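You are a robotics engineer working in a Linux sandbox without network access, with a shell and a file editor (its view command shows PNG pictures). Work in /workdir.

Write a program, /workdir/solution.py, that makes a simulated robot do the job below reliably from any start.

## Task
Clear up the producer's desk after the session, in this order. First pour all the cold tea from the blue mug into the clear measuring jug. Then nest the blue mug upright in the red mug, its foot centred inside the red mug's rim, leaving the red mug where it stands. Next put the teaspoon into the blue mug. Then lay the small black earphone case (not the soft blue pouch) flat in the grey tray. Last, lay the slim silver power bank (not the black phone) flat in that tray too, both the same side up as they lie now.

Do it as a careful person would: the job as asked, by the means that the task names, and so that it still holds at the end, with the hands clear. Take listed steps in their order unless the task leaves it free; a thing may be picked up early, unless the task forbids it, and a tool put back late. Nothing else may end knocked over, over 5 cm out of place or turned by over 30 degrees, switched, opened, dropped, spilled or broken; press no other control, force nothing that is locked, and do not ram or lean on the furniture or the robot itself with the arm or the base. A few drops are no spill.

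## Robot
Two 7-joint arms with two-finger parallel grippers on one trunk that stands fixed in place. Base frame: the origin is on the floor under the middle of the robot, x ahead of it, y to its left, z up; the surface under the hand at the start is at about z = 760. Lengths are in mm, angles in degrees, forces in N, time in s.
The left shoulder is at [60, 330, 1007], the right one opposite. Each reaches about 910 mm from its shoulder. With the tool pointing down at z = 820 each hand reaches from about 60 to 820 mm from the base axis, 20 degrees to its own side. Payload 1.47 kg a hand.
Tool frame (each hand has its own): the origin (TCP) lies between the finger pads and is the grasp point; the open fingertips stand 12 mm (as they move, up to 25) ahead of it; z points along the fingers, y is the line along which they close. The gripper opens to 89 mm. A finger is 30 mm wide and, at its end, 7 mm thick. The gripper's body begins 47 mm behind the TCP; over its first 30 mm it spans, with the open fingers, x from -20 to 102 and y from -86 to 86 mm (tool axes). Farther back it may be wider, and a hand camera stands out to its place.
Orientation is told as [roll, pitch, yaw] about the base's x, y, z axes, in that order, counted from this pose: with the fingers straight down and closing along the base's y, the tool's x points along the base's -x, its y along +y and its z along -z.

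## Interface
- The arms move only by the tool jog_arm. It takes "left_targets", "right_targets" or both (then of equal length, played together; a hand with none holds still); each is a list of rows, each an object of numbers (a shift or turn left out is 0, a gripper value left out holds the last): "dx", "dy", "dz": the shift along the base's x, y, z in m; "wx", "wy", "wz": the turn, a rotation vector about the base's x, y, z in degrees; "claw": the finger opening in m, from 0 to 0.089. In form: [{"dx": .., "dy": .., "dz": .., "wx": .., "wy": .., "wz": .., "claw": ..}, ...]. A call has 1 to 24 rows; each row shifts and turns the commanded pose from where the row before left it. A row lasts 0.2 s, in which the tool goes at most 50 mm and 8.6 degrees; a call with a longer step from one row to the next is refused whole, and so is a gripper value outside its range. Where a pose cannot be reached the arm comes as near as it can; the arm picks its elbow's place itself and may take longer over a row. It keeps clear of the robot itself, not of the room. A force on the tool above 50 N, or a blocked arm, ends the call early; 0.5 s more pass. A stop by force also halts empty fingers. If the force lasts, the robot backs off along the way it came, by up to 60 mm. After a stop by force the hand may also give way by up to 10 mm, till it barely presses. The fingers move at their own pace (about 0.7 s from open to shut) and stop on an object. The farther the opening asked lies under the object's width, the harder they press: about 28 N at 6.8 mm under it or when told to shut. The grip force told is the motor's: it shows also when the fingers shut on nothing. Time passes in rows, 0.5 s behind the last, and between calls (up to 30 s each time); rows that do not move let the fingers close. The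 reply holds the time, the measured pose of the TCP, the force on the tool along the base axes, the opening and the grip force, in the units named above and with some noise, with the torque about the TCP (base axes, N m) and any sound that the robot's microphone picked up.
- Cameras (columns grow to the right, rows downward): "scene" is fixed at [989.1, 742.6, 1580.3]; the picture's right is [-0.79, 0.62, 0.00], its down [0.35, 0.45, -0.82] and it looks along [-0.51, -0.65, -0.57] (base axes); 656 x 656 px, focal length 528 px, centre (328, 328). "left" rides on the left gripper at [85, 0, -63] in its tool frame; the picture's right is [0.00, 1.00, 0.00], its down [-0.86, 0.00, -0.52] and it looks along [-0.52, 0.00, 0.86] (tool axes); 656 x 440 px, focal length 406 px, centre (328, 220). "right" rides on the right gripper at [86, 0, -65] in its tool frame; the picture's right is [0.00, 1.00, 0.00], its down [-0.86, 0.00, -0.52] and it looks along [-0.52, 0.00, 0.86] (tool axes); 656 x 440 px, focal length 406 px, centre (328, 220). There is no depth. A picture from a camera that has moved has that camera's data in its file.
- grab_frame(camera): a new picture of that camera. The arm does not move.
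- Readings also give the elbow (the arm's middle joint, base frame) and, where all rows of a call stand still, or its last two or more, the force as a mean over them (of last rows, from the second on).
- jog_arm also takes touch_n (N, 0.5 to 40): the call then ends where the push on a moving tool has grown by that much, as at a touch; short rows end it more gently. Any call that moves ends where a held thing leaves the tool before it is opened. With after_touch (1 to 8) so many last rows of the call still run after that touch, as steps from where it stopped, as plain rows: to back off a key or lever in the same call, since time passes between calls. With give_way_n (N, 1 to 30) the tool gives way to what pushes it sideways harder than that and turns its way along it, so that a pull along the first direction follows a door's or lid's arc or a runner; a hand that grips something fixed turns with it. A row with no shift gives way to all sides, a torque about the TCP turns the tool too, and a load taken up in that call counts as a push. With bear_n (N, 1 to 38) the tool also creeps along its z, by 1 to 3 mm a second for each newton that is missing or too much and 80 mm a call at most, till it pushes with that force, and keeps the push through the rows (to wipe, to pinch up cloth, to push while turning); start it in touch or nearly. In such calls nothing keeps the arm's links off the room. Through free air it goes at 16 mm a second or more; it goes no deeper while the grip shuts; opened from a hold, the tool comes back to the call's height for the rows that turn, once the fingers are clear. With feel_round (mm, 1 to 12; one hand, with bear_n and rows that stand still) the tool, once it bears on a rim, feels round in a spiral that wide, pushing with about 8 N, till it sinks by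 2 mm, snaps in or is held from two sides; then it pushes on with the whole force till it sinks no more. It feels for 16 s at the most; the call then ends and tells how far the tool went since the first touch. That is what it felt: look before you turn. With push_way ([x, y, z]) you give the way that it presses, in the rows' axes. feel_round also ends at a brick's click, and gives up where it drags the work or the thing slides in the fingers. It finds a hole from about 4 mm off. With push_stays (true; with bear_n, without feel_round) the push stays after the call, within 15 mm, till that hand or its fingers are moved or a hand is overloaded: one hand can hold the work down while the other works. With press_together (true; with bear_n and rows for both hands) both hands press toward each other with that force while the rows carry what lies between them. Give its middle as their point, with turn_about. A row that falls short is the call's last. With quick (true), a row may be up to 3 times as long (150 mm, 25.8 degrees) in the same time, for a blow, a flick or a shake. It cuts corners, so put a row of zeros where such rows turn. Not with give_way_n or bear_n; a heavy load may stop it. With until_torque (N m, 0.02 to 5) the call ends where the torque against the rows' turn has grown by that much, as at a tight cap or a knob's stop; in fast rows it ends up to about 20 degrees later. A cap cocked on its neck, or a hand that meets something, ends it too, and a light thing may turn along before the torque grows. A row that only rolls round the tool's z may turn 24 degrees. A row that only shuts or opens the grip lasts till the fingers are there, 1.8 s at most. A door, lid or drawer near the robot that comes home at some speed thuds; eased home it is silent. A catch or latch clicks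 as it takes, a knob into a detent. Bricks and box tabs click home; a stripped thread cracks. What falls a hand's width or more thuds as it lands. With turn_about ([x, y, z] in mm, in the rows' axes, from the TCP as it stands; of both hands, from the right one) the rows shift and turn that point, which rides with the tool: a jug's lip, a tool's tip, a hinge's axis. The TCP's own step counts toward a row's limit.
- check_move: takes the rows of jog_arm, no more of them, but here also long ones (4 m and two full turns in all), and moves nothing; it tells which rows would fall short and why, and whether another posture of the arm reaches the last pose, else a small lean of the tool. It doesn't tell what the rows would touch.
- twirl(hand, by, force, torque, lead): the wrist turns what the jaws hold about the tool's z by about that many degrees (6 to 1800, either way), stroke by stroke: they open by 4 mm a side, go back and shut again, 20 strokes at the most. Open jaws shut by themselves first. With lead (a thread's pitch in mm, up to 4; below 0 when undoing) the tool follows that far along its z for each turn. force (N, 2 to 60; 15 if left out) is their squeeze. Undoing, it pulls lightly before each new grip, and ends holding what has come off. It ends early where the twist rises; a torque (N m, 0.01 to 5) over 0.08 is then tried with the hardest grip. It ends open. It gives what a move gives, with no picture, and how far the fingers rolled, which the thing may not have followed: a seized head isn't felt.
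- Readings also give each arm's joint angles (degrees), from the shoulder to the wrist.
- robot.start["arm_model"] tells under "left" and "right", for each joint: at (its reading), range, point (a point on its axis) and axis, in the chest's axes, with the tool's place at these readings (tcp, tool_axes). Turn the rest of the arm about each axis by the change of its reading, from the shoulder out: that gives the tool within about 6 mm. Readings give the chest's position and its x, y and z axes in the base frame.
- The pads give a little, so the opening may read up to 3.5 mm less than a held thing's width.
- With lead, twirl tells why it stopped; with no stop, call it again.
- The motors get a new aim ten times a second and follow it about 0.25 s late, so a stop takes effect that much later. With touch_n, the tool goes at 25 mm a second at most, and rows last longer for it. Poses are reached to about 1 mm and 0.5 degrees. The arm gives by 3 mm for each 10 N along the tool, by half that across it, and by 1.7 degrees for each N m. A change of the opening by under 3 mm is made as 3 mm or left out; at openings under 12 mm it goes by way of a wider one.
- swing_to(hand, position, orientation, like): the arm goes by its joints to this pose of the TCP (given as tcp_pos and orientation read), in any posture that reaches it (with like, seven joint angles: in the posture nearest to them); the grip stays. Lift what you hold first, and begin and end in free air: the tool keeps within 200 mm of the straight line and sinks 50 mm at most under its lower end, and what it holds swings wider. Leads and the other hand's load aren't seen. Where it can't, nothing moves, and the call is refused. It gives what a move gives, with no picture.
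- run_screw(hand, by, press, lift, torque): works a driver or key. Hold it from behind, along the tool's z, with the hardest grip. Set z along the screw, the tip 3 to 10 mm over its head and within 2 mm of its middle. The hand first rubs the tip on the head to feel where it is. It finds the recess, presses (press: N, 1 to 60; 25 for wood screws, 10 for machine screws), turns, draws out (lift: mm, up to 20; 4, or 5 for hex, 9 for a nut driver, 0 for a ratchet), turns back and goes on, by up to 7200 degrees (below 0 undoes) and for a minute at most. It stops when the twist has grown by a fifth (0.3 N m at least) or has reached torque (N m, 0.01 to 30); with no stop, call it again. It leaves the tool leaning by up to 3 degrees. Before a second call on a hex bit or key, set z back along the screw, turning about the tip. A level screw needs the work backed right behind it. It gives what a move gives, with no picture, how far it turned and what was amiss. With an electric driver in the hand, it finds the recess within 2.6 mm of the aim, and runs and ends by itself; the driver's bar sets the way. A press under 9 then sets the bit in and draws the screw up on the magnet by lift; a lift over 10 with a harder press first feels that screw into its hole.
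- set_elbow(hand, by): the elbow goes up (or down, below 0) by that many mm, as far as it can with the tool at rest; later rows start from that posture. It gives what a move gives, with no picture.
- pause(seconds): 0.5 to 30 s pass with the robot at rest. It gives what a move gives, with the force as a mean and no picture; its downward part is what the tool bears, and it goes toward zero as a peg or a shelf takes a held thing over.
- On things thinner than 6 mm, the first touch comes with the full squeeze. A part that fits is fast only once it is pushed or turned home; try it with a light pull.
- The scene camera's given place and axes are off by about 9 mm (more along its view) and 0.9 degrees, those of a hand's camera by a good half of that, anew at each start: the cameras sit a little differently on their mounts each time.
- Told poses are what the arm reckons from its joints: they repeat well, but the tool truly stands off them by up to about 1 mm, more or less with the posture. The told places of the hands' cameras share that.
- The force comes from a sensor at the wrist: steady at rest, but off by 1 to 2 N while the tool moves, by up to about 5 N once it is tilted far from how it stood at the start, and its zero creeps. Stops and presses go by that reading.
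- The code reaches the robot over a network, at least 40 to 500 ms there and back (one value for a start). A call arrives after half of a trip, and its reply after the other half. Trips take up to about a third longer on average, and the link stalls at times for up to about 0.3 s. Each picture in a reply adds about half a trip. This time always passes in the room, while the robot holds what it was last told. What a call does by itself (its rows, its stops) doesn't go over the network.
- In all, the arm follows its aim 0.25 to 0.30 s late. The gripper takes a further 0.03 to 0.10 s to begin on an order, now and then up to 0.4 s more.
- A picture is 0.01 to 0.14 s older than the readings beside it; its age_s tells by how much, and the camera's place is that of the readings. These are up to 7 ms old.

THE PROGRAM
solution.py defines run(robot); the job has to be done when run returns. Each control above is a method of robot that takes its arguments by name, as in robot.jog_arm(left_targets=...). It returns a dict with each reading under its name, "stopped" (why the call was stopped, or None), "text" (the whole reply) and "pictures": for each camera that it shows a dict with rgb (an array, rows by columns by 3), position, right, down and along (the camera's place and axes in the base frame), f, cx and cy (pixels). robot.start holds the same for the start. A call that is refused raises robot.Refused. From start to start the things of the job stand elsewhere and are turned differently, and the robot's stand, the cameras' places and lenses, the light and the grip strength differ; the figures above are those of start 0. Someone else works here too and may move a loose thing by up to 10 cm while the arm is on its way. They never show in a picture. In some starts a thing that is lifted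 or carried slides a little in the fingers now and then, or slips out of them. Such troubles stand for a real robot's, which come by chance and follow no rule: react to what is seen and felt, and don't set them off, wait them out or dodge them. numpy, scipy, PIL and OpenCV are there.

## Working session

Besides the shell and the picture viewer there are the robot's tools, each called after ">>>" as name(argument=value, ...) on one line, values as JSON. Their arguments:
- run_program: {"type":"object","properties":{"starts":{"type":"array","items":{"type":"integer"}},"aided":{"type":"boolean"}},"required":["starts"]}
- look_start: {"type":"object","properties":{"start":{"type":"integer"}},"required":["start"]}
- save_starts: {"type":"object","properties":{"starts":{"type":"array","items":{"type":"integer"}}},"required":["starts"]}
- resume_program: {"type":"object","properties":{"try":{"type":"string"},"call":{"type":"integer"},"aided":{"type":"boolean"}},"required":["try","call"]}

Start 0 reads:
time_s: 0.0
left_tcp_pos: [307.2, 90.4, 1251.8]
left_orientation: [0.0, 0.0, 0.0]
left_contact_force: [0.0, 0.0, 0.0]
left_torque: [0.0, 0.0, 0.0]
left_finger_gap: 88.8
left_finger_force: 0.1
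left_joint angles: [39.0, -14.8, 3.8, 83.8, 1.0, 111.0, -137.0]
left_elbow: [38.9, 343.0, 1304.1]
right_tcp_pos: [342.2, -189.0, 1258.8]
right_orientation: [0.0, -0.1, 0.1]
right_contact_force: [0.0, 0.0, 0.0]
right_torque: [0.0, 0.0, 0.0]
right_finger_gap: 88.8
right_finger_force: 0.0
right_joint angles: [70.4, -23.1, -27.5, 85.8, -11.6, 114.4, -140.2]
right_elbow: [59.0, -406.1, 1295.2]
chest position: [0.0, 0.1, 1007.1]
chest axes: [[1.0, 0.0, 0.0], [0.0, 1.0, 0.0], [0.0, 0.0, 1.0]]
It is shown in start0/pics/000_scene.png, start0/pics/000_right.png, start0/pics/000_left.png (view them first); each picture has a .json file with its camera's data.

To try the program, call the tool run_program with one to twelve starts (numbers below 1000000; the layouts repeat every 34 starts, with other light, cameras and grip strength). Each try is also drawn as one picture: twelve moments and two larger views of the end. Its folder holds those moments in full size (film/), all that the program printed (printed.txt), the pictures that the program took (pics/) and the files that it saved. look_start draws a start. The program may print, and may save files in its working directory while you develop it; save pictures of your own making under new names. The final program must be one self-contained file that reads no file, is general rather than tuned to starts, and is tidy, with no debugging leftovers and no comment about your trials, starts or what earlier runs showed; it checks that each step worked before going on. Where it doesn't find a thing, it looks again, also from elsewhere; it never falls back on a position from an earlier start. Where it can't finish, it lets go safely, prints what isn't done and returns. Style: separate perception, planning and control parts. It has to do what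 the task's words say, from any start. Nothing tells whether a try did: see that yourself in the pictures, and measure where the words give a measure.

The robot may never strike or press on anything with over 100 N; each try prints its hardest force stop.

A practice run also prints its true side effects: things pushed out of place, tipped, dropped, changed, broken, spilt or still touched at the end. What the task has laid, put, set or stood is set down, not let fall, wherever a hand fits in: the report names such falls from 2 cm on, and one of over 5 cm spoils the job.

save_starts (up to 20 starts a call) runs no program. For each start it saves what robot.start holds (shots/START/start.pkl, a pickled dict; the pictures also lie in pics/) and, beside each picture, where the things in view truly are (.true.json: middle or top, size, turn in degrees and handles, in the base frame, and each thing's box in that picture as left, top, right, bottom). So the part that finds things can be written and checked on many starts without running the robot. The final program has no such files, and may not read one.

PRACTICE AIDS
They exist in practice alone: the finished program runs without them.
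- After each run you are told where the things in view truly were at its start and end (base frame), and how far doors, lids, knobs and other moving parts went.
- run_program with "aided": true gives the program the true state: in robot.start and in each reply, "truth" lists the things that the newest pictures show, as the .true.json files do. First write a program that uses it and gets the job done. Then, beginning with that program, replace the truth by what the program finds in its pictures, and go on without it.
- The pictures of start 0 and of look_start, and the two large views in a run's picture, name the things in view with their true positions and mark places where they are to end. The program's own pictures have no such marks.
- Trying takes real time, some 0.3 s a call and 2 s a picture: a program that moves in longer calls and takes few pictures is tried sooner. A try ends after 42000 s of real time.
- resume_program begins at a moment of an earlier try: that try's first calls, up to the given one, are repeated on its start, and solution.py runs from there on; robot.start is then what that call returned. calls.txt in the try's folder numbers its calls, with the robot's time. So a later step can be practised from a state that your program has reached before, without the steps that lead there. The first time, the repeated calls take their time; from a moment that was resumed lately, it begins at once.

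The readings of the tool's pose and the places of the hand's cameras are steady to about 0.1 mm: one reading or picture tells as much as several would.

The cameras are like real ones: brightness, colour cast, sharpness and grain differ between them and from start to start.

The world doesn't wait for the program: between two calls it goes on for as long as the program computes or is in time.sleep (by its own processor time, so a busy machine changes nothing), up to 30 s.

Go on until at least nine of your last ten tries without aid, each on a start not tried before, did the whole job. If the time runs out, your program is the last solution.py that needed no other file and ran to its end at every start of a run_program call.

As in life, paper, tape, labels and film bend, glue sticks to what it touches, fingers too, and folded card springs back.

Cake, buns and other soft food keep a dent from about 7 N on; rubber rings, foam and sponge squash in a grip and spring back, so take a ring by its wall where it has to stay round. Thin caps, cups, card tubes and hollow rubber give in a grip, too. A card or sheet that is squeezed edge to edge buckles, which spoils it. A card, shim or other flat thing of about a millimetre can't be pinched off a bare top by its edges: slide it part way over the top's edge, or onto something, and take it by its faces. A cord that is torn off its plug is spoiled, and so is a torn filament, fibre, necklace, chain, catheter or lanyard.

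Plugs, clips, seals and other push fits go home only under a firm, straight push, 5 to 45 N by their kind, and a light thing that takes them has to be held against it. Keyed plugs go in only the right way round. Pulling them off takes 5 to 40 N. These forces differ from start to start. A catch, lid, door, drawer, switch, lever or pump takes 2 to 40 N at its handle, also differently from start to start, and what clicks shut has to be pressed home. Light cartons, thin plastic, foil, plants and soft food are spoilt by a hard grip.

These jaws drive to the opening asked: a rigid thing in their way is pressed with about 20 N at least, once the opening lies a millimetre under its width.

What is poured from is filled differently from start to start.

```bash
cd /workdir; ls -laR . | head -50; cat start0/pics/*.json; nproc; free -g; python3 -V; pip list 2>/dev/null
```

```text
.:
total 16
drwxr-xr-x  4 agent agent 4096 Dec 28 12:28 .
drwxr-xr-x 22 root  root  4096 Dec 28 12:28 ..
drwxr-xr-x  2 agent agent 4096 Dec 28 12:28 pics
drwxr-xr-x  3 agent agent 4096 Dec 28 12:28 start0

./pics:
total 8
drwxr-xr-x 2 agent agent 4096 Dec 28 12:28 .
drwxr-xr-x 4 agent agent 4096 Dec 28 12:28 ..

./start0:
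total 12
drwxr-xr-x 3 agent agent 4096 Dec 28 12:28 .
drwxr-xr-x 4 agent agent 4096 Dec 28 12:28 ..
drwxr-xr-x 2 agent agent 4096 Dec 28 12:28 pics

./start0/pics:
total 1420
drwxr-xr-x 2 agent agent   4096 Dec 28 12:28 .
drwxr-xr-x 3 agent agent   4096 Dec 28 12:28 ..
-rw-r--r-- 1 agent agent    192 Jan  1  1970 000_left.json
-rw-r--r-- 1 agent agent 366330 Jan  1  1970 000_left.png
-rw-r--r-- 1 agent agent    195 Jan  1  1970 000_right.json
-rw-r--r-- 1 agent agent 370896 Jan  1  1970 000_right.png
-rw-r--r-- 1 agent agent    195 Jan  1  1970 000_scene.json
-rw-r--r-- 1 agent agent 690132 Jan  1  1970 000_scene.png
{"position": [222.8, 90.9, 1314.0], "right": [0.0007, 1.0, 0.0006], "down": [0.8557, -0.0009, 0.5174], "along": [0.5174, 0.0002, -0.8557], "f": 406.3, "cx": 328.0, "cy": 220.0, "age_s": 0.025}{"position": [255.5, -188.8, 1324.7], "right": [-0.0017, 1.0, -0.0002], "down": [0.8546, 0.0016, 0.5193], "along": [0.5193, 0.0007, -0.8546], "f": 406.3, "cx": 328.0, "cy": 220.0, "age_s": 0.046}{"position": [989.1, 742.6, 1580.3], "right": [-0.7869, 0.6171, 0.0], "down": [0.3518, 0.4486, -0.8216], "along": [-0.507, -0.6465, -0.5701], "f": 527.9, "cx": 328.0, "cy": 328.0, "age_s": 0.053}2
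               total        used        free      shared  buff/cache   available
Mem:               3           0           3           0           0           3
Swap:              0           0           0
Python 3.13.15
```

View /workdir/start0/pics/000_scene.png

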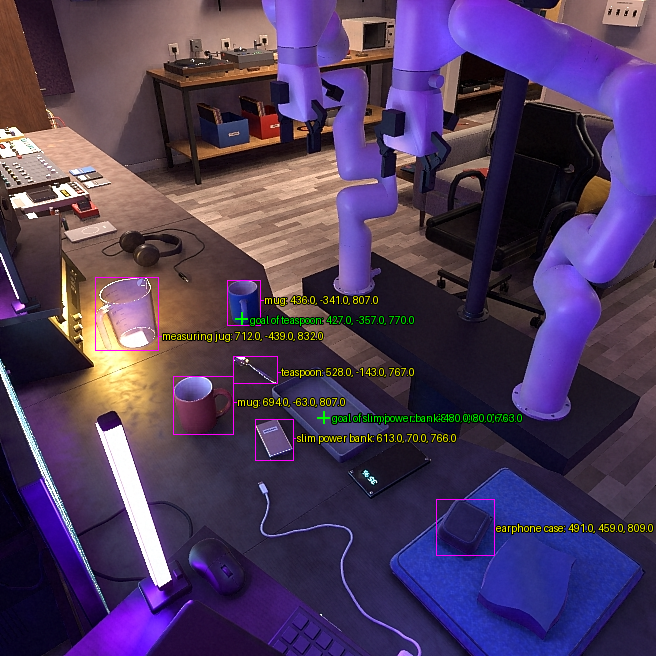

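View /workdir/start0/pics/000_right.png

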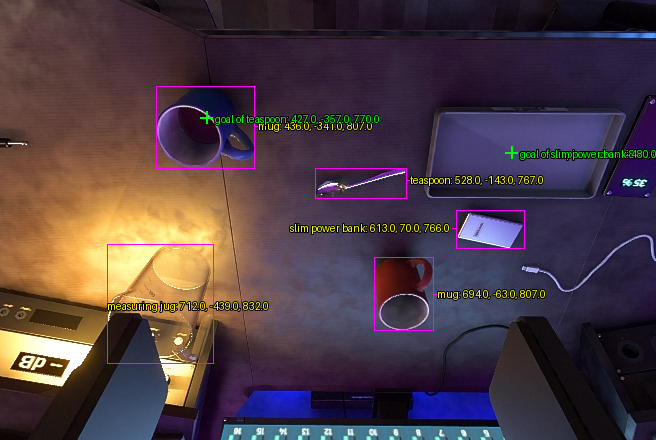

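View /workdir/start0/pics/000_left.png

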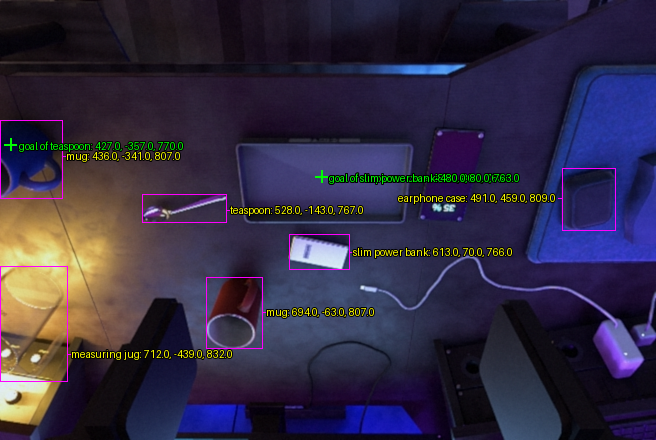

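>>> save_starts(starts=[0,1,2,3,4,5,6,7,8,9,10,11,12,13,14,15,16,17,18,19])

```text
shots/0: start.pkl, pics/000_scene.true.json, pics/000_right.true.json, pics/000_left.true.json
shots/1: start.pkl, pics/000_scene.true.json, pics/000_right.true.json, pics/000_left.true.json
shots/2: start.pkl, pics/000_scene.true.json, pics/000_right.true.json, pics/000_left.true.json
shots/3: start.pkl, pics/000_scene.true.json, pics/000_right.true.json, pics/000_left.true.json
shots/4: start.pkl, pics/000_scene.true.json, pics/000_right.true.json, pics/000_left.true.json
shots/5: start.pkl, pics/000_scene.true.json, pics/000_right.true.json, pics/000_left.true.json
shots/6: start.pkl, pics/000_scene.true.json, pics/000_right.true.json, pics/000_left.true.json
shots/7: start.pkl, pics/000_scene.true.json, pics/000_right.true.json, pics/000_left.true.json
shots/8: start.pkl, pics/000_scene.true.json, pics/000_right.true.json, pics/000_left.true.json
shots/9: start.pkl, pics/000_scene.true.json, pics/000_right.true.json, pics/000_left.true.json
shots/10: start.pkl, pics/000_scene.true.json, pics/000_right.true.json, pics/000_left.true.json
shots/11: start.pkl, pics/000_scene.true.json, pics/000_right.true.json, pics/000_left.true.json
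shots/12: start.pkl, pics/000_scene.true.json, pics/000_right.true.json, pics/000_left.true.json
shots/13: start.pkl, pics/000_scene.true.json, pics/000_right.true.json, pics/000_left.true.json
shots/14: start.pkl, pics/000_scene.true.json, pics/000_right.true.json, pics/000_left.true.json
shots/15: start.pkl, pics/000_scene.true.json, pics/000_right.true.json, pics/000_left.true.json
shots/16: start.pkl, pics/000_scene.true.json, pics/000_right.true.json, pics/000_left.true.json
shots/17: start.pkl, pics/000_scene.true.json, pics/000_right.true.json, pics/000_left.true.json
shots/18: start.pkl, pics/000_scene.true.json, pics/000_right.true.json, pics/000_left.true.json
shots/19: start.pkl, pics/000_scene.true.json, pics/000_right.true.json, pics/000_left.true.json
```

```bash
cd /workdir; python3 -c "
import numpy, scipy, cv2, PIL
print(numpy.__version__, scipy.__version__, cv2.__version__, PIL.__version__)
import pkgutil
print([m.name for m in pkgutil.iter_modules() if not m.name.startswith('_')][:400])
"; which gcc g++ cc
```

```text
2.3.5 1.16.1 4.12.0 12.3.0
['cv2', 'robot_link', 'abc', 'antigravity', 'argparse', 'ast', 'asyncio', 'base64', 'bdb', 'bisect', 'bz2', 'cProfile', 'calendar', 'cmd', 'code', 'codecs', 'codeop', 'collections', 'colorsys', 'compileall', 'concurrent', 'configparser', 'contextlib', 'contextvars', 'copy', 'copyreg', 'csv', 'ctypes', 'curses', 'dataclasses', 'datetime', 'dbm', 'decimal', 'difflib', 'dis', 'doctest', 'email', 'encodings', 'ensurepip', 'enum', 'filecmp', 'fileinput', 'fnmatch', 'fractions', 'ftplib', 'functools', 'genericpath', 'getopt', 'getpass', 'gettext', 'glob', 'graphlib', 'gzip', 'hashlib', 'heapq', 'hmac', 'html', 'http', 'idlelib', 'imaplib', 'importlib', 'inspect', 'io', 'ipaddress', 'json', 'keyword', 'linecache', 'locale',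 'logging', 'lzma', 'mailbox', 'mimetypes', 'modulefinder', 'multiprocessing', 'netrc', 'ntpath', 'nturl2path', 'numbers', 'opcode', 'operator', 'optparse', 'os', 'pathlib', 'pdb', 'pickle', 'pickletools', 'pkgutil', 'platform', 'plistlib', 'poplib', 'posixpath', 'pprint', 'profile', 'pstats', 'pty', 'py_compile', 'pyclbr', 'pydoc', 'pydoc_data', 'queue', 'quopri', 'random', 're', 'reprlib', 'rlcompleter', 'runpy', 'sched', 'secrets', 'selectors', 'shelve', 'shlex', 'shutil', 'signal', 'site', 'smtplib', 'socket', 'socketserver', 'sqlite3', 'sre_compile', 'sre_constants', 'sre_parse', 'ssl', 'stat', 'statistics', 'string', 'stringprep', 'struct', 'subprocess', 'symtable', 'sysconfig', 'tabnanny', 'tarfile', 'tempfile', 'test', 'textwrap', 'this', 'threading', 'timeit', 'tkinter', 'token', 'tokenize', 'tomllib', 'trace', 'traceback', 'tracemalloc', 'tty', 'turtle', 'turtledemo', 'types', 'typing', 'unittest', 'urllib', 'uuid', 'venv', 'warnings', 'wave', 'weakref', 'webbrowser', 'wsgiref', 'xml', 'xmlrpc', 'zipapp', 'zipfile', 'zipimport', 'zoneinfo', 'array', 'binascii', 'cmath', 'fcntl', 'grp', 'math', 'mmap', 'pyexpat', 'readline', 'resource', 'select', 'syslog', 'termios', 'unicodedata', 'xxlimited', 'xxlimited_35', 'xxsubtype', 'zlib', 'OpenGL', 'PIL', 'absl', 'etils', 'fsspec', 'glfw', 'importlib_resources', 'mujoco', 'numpy', 'scipy', 'typing_extensions', 'zipp']which: no gcc in (/usr/local/sbin:/usr/local/bin:/usr/sbin:/usr/bin:/sbin:/bin)
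which: no g++ in (/usr/local/sbin:/usr/local/bin:/usr/sbin:/usr/bin:/sbin:/bin)
which: no cc in (/usr/local/sbin:/usr/local/bin:/usr/sbin:/usr/bin:/sbin:/bin)
```

```bash
cd /workdir; ls -R shots/0; for f in shots/0/pics/*.true.json; do echo $f; cat $f; echo; done; python3 -c "
import pickle
s=pickle.load(open('shots/0/start.pkl','rb'))
for k,v in s.items():
    if k=='pictures':
        for c,p in v.items(): print(c,{a:(b if a!='rgb' else b.shape) for a,b in p.items()})
    else: print(k,':',v)
"
```

```text
shots/0:
pics
start.pkl

shots/0/pics:
000_left.json
000_left.png
000_left.true.json
000_right.json
000_right.png
000_right.true.json
000_scene.json
000_scene.png
000_scene.true.json
shots/0/pics/000_left.true.json
{"time_s": 0.0, "things": [{"name": "mug", "centre": [436.0, -341.0, 807.0], "size": [116.0, 78.0, 95.0], "yaw": 61.0, "tilt": 0, "foot_top_z": [760.0, 855.0], "handles": [[461.0, -294.0, 815.0]], "box": [0, 120, 62, 198]}, {"name": "measuring jug", "centre": [712.0, -439.0, 832.0], "size": [173.0, 120.0, 145.0], "yaw": 27.0, "tilt": 0, "foot_top_z": [760.0, 905.0], "handles": [[784.0, -403.0, 840.0]], "box": [0, 266, 67, 381]}, {"name": "mug", "centre": [694.0, -63.0, 807.0], "size": [116.0, 78.0, 95.0], "yaw": 149.0, "tilt": 0, "foot_top_z": [760.0, 855.0], "handles": [[648.0, -35.0, 815.0]], "box": [206, 277, 262, 348]}, {"name": "teaspoon", "centre": [528.0, -143.0, 767.0], "size": [140.0, 29.0, 14.0], "yaw": -75.0, "tilt": 0, "foot_top_z": [760.0, 774.0], "handles": [[523.0, -124.0, 767.0]], "box": [142, 194, 226, 222]}, {"name": "earphone case", "centre": [491.0, 459.0, 809.0], "size": [66.0, 85.0, 30.0], "yaw": -74.0, "tilt": 0, "foot_top_z": [794.0, 824.0], "box": [562, 168, 615, 230]}, {"name": "drive tray", "top": [480.0, 80.0, 763.0], "size":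 [238.0, 118.0], "yaw": -90.0}, {"name": "slim power bank", "centre": [613.0, 70.0, 766.0], "size": [50.0, 95.0, 12.0], "yaw": 167.0, "tilt": 0, "foot_top_z": [760.0, 772.0], "box": [289, 234, 349, 269]}]}
shots/0/pics/000_right.true.json
{"time_s": 0.0, "things": [{"name": "mug", "centre": [436.0, -341.0, 807.0], "size": [116.0, 78.0, 95.0], "yaw": 61.0, "tilt": 0, "foot_top_z": [760.0, 855.0], "handles": [[461.0, -294.0, 815.0]], "box": [156, 86, 254, 168]}, {"name": "measuring jug", "centre": [712.0, -439.0, 832.0], "size": [173.0, 120.0, 145.0], "yaw": 27.0, "tilt": 0, "foot_top_z": [760.0, 905.0], "handles": [[784.0, -403.0, 840.0]], "box": [107, 244, 213, 363]}, {"name": "mug", "centre": [694.0, -63.0, 807.0], "size": [116.0, 78.0, 95.0], "yaw": 149.0, "tilt": 0, "foot_top_z": [760.0, 855.0], "handles": [[648.0, -35.0, 815.0]], "box": [374, 257, 433, 330]}, {"name": "teaspoon", "centre": [528.0, -143.0, 767.0], "size": [140.0, 29.0, 14.0], "yaw": -75.0, "tilt": 0, "foot_top_z": [760.0, 774.0], "handles": [[523.0, -124.0, 767.0]], "box": [315, 168, 406, 198]}, {"name": "earphone case", "centre": [491.0, 459.0, 809.0], "size": [66.0, 85.0, 30.0], "yaw": -74.0, "tilt": 0, "foot_top_z": [794.0, 824.0]}, {"name": "drive tray", "top": [480.0, 80.0, 763.0], "size": [238.0, 118.0], "yaw": -90.0}, {"name": "slim power bank", "centre": [613.0, 70.0, 766.0], "size": [50.0, 95.0, 12.0], "yaw": 167.0, "tilt": 0, "foot_top_z": [760.0, 772.0], "box": [456, 210, 524, 248]}]}
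shots/0/pics/000_scene.true.json
{"time_s": 0.0, "things": [{"name": "mug", "centre": [436.0, -341.0, 807.0], "size": [116.0, 78.0, 95.0], "yaw": 61.0, "tilt": 0, "foot_top_z": [760.0, 855.0], "handles": [[461.0, -294.0, 815.0]], "box": [227, 280, 260, 325]}, {"name": "measuring jug", "centre": [712.0, -439.0, 832.0], "size": [173.0, 120.0, 145.0], "yaw": 27.0, "tilt": 0, "foot_top_z": [760.0, 905.0], "handles": [[784.0, -403.0, 840.0]], "box": [95, 277, 158, 350]}, {"name": "mug", "centre": [694.0, -63.0, 807.0], "size": [116.0, 78.0, 95.0], "yaw": 149.0, "tilt": 0, "foot_top_z": [760.0, 855.0], "handles": [[648.0, -35.0, 815.0]], "box": [173, 376, 233, 434]}, {"name": "teaspoon", "centre": [528.0, -143.0, 767.0], "size": [140.0, 29.0, 14.0], "yaw": -75.0, "tilt": 0, "foot_top_z": [760.0, 774.0], "handles": [[523.0, -124.0, 767.0]], "box": [233, 356, 277, 383]}, {"name": "earphone case", "centre": [491.0, 459.0, 809.0], "size": [66.0, 85.0, 30.0], "yaw": -74.0, "tilt": 0, "foot_top_z": [794.0, 824.0], "box": [436, 499, 494, 555]}, {"name": "drive tray", "top": [480.0, 80.0, 763.0], "size": [238.0, 118.0], "yaw": -90.0}, {"name": "slim power bank", "centre": [613.0, 70.0, 766.0], "size": [50.0, 95.0, 12.0], "yaw": 167.0, "tilt": 0, "foot_top_z": [760.0, 772.0], "box": [255, 419, 293, 460]}]}
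stopped : None
text : time_s: 0.0
left_tcp_pos: [307.2, 90.4, 1251.8]
left_orientation: [0.0, 0.0, 0.0]
left_contact_force: [0.0, 0.0, 0.0]
left_torque: [0.0, 0.0, 0.0]
left_finger_gap: 88.8
left_finger_force: 0.1
left_joint angles: [39.0, -14.8, 3.8, 83.8, 1.0, 111.0, -137.0]
left_elbow: [38.9, 343.0, 1304.1]
right_tcp_pos: [342.2, -189.0, 1258.8]
right_orientation: [0.0, -0.1, 0.1]
right_contact_force: [0.0, 0.0, 0.0]
right_torque: [0.0, 0.0, 0.0]
right_finger_gap: 88.8
right_finger_force: 0.0
right_joint angles: [70.4, -23.1, -27.5, 85.8, -11.6, 114.4, -140.2]
right_elbow: [59.0, -406.1, 1295.2]
chest position: [0.0, 0.1, 1007.1]
chest axes: [[1.0, 0.0, 0.0], [0.0, 1.0, 0.0], [0.0, 0.0, 1.0]]
time_s : 0.0
left_tcp_pos : [307.2, 90.4, 1251.8]
left_orientation : [0.0, 0.0, 0.0]
left_contact_force : [0.0, 0.0, 0.0]
left_torque : [0.0, 0.0, 0.0]
left_finger_gap : 88.8
left_finger_force : 0.1
left_joint angles : [39.0, -14.8, 3.8, 83.8, 1.0, 111.0, -137.0]
left_elbow : [38.9, 343.0, 1304.1]
right_tcp_pos : [342.2, -189.0, 1258.8]
right_orientation : [0.0, -0.1, 0.1]
right_contact_force : [0.0, 0.0, 0.0]
right_torque : [0.0, 0.0, 0.0]
right_finger_gap : 88.8
right_finger_force : 0.0
right_joint angles : [70.4, -23.1, -27.5, 85.8, -11.6, 114.4, -140.2]
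right_elbow : [59.0, -406.1, 1295.2]
chest position : [0.0, 0.1, 1007.1]
chest axes : [[1.0, 0.0, 0.0], [0.0, 1.0, 0.0], [0.0, 0.0, 1.0]]
scene {'position': array([ 989.1,  742.6, 1580.3]), 'right': array([-0.7869,  0.6171,  0.    ]), 'down': array([ 0.3518,  0.4486, -0.8216]), 'along': array([-0.507 , -0.6465, -0.5701]), 'f': 527.9, 'cx': 328.0, 'cy': 328.0, 'age_s': 0.053, 'rgb': (656, 656, 3)}
right {'position': array([ 255.5, -188.8, 1324.7]), 'right': array([-1.7e-03,  1.0e+00, -2.0e-04]), 'down': array([0.8546, 0.0016, 0.5193]), 'along': array([ 5.193e-01,  7.000e-04, -8.546e-01]), 'f': 406.3, 'cx': 328.0, 'cy': 220.0, 'age_s': 0.046, 'rgb': (440, 656, 3)}
left {'position': array([ 222.8,   90.9, 1314. ]), 'right': array([7.e-04, 1.e+00, 6.e-04]), 'down': array([ 0.8557, -0.0009,  0.5174]), 'along': array([ 5.174e-01,  2.000e-04, -8.557e-01]), 'f': 406.3, 'cx': 328.0, 'cy': 220.0, 'age_s': 0.025, 'rgb': (440, 656, 3)}
arm_model : {'left': {'at': [39.0, -14.81, 3.77, 83.82, 1.04, 110.95, -137.02], 'range': [[-175.0, 175.0], [-116.0, 118.0], [-175.0, 175.0], [-3.0, 181.0], [-175.0, 175.0], [-95.0, 178.0], [-175.0, 175.0]], 'point': [[60.0, 330.0, 0.0], [60.0, 330.0, 0.0], [1.8, 377.1, 283.3], [39.0, 342.6, 296.7], [251.6, 142.3, 491.5], [251.6, 142.3, 491.5], [307.2, 90.4, 394.5]], 'axis': [[0.0, 0.0, -1.0], [0.6293, 0.7771, 0.0], [0.1987, -0.1609, -0.9668], [0.6774, 0.7355, 0.0168], [-0.6828, 0.6371, -0.3577], [0.6822, 0.7311, -0.0002], [0.0001, 0.0002, 1.0]], 'slides': [False, False, False, False, False, False, False], 'tcp': [307.2, 90.4, 244.7], 'tool_axes': [[-1.0, 0.0007, 0.0001], [0.0007, 1.0, -0.0002], [-0.0001, -0.0002, -1.0]]}, 'right': {'at': [70.37, -23.06, -27.49, 85.8, -11.59, 114.38, -140.16], 'range': [[-175.0, 175.0], [-116.0, 118.0], [-175.0, 175.0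], [-3.0, 181.0], [-175.0, 175.0], [-95.0, 178.0], [-175.0, 175.0]], 'point': [[60.0, -330.0, 0.0], [60.0, -330.0, 0.0], [21.5, -438.1, 269.6], [58.7, -405.9, 287.8], [283.3, -237.5, 498.7], [283.3, -237.5, 498.7], [341.9, -188.8, 401.8]], 'axis': [[0.0, 0.0, 1.0], [-0.9419, 0.3359, 0.0], [-0.1316, -0.3689, 0.9201], [-0.6928, 0.6981, 0.1808], [0.6974, 0.585, 0.4139], [-0.6419, 0.7668, -0.0022], [0.0024, -0.0008, -1.0]], 'slides': [False, False, False, False, False, False, False], 'tcp': [342.2, -188.9, 252.1], 'tool_axes': [[-1.0, -0.0016, -0.0024], [-0.0016, 1.0, -0.0008], [0.0024, -0.0008, -1.0]]}}
```

>>> save_starts(starts=[20,21,22,23,24,25,26,27,28,29,30,31,32,33])

```text
shots/20: start.pkl, pics/000_scene.true.json, pics/000_right.true.json, pics/000_left.true.json
shots/21: start.pkl, pics/000_scene.true.json, pics/000_right.true.json, pics/000_left.true.json
shots/22: start.pkl, pics/000_scene.true.json, pics/000_right.true.json, pics/000_left.true.json
shots/23: start.pkl, pics/000_scene.true.json, pics/000_right.true.json, pics/000_left.true.json
shots/24: start.pkl, pics/000_scene.true.json, pics/000_right.true.json, pics/000_left.true.json
shots/25: start.pkl, pics/000_scene.true.json, pics/000_right.true.json, pics/000_left.true.json
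shots/26: start.pkl, pics/000_scene.true.json, pics/000_right.true.json, pics/000_left.true.json
shots/27: start.pkl, pics/000_scene.true.json, pics/000_right.true.json, pics/000_left.true.json
shots/28: start.pkl, pics/000_scene.true.json, pics/000_right.true.json, pics/000_left.true.json
shots/29: start.pkl, pics/000_scene.true.json, pics/000_right.true.json, pics/000_left.true.json
shots/30: start.pkl, pics/000_scene.true.json, pics/000_right.true.json, pics/000_left.true.json
shots/31: start.pkl, pics/000_scene.true.json, pics/000_right.true.json, pics/000_left.true.json
shots/32: start.pkl, pics/000_scene.true.json, pics/000_right.true.json, pics/000_left.true.json
shots/33: start.pkl, pics/000_scene.true.json, pics/000_right.true.json, pics/000_left.true.json
```

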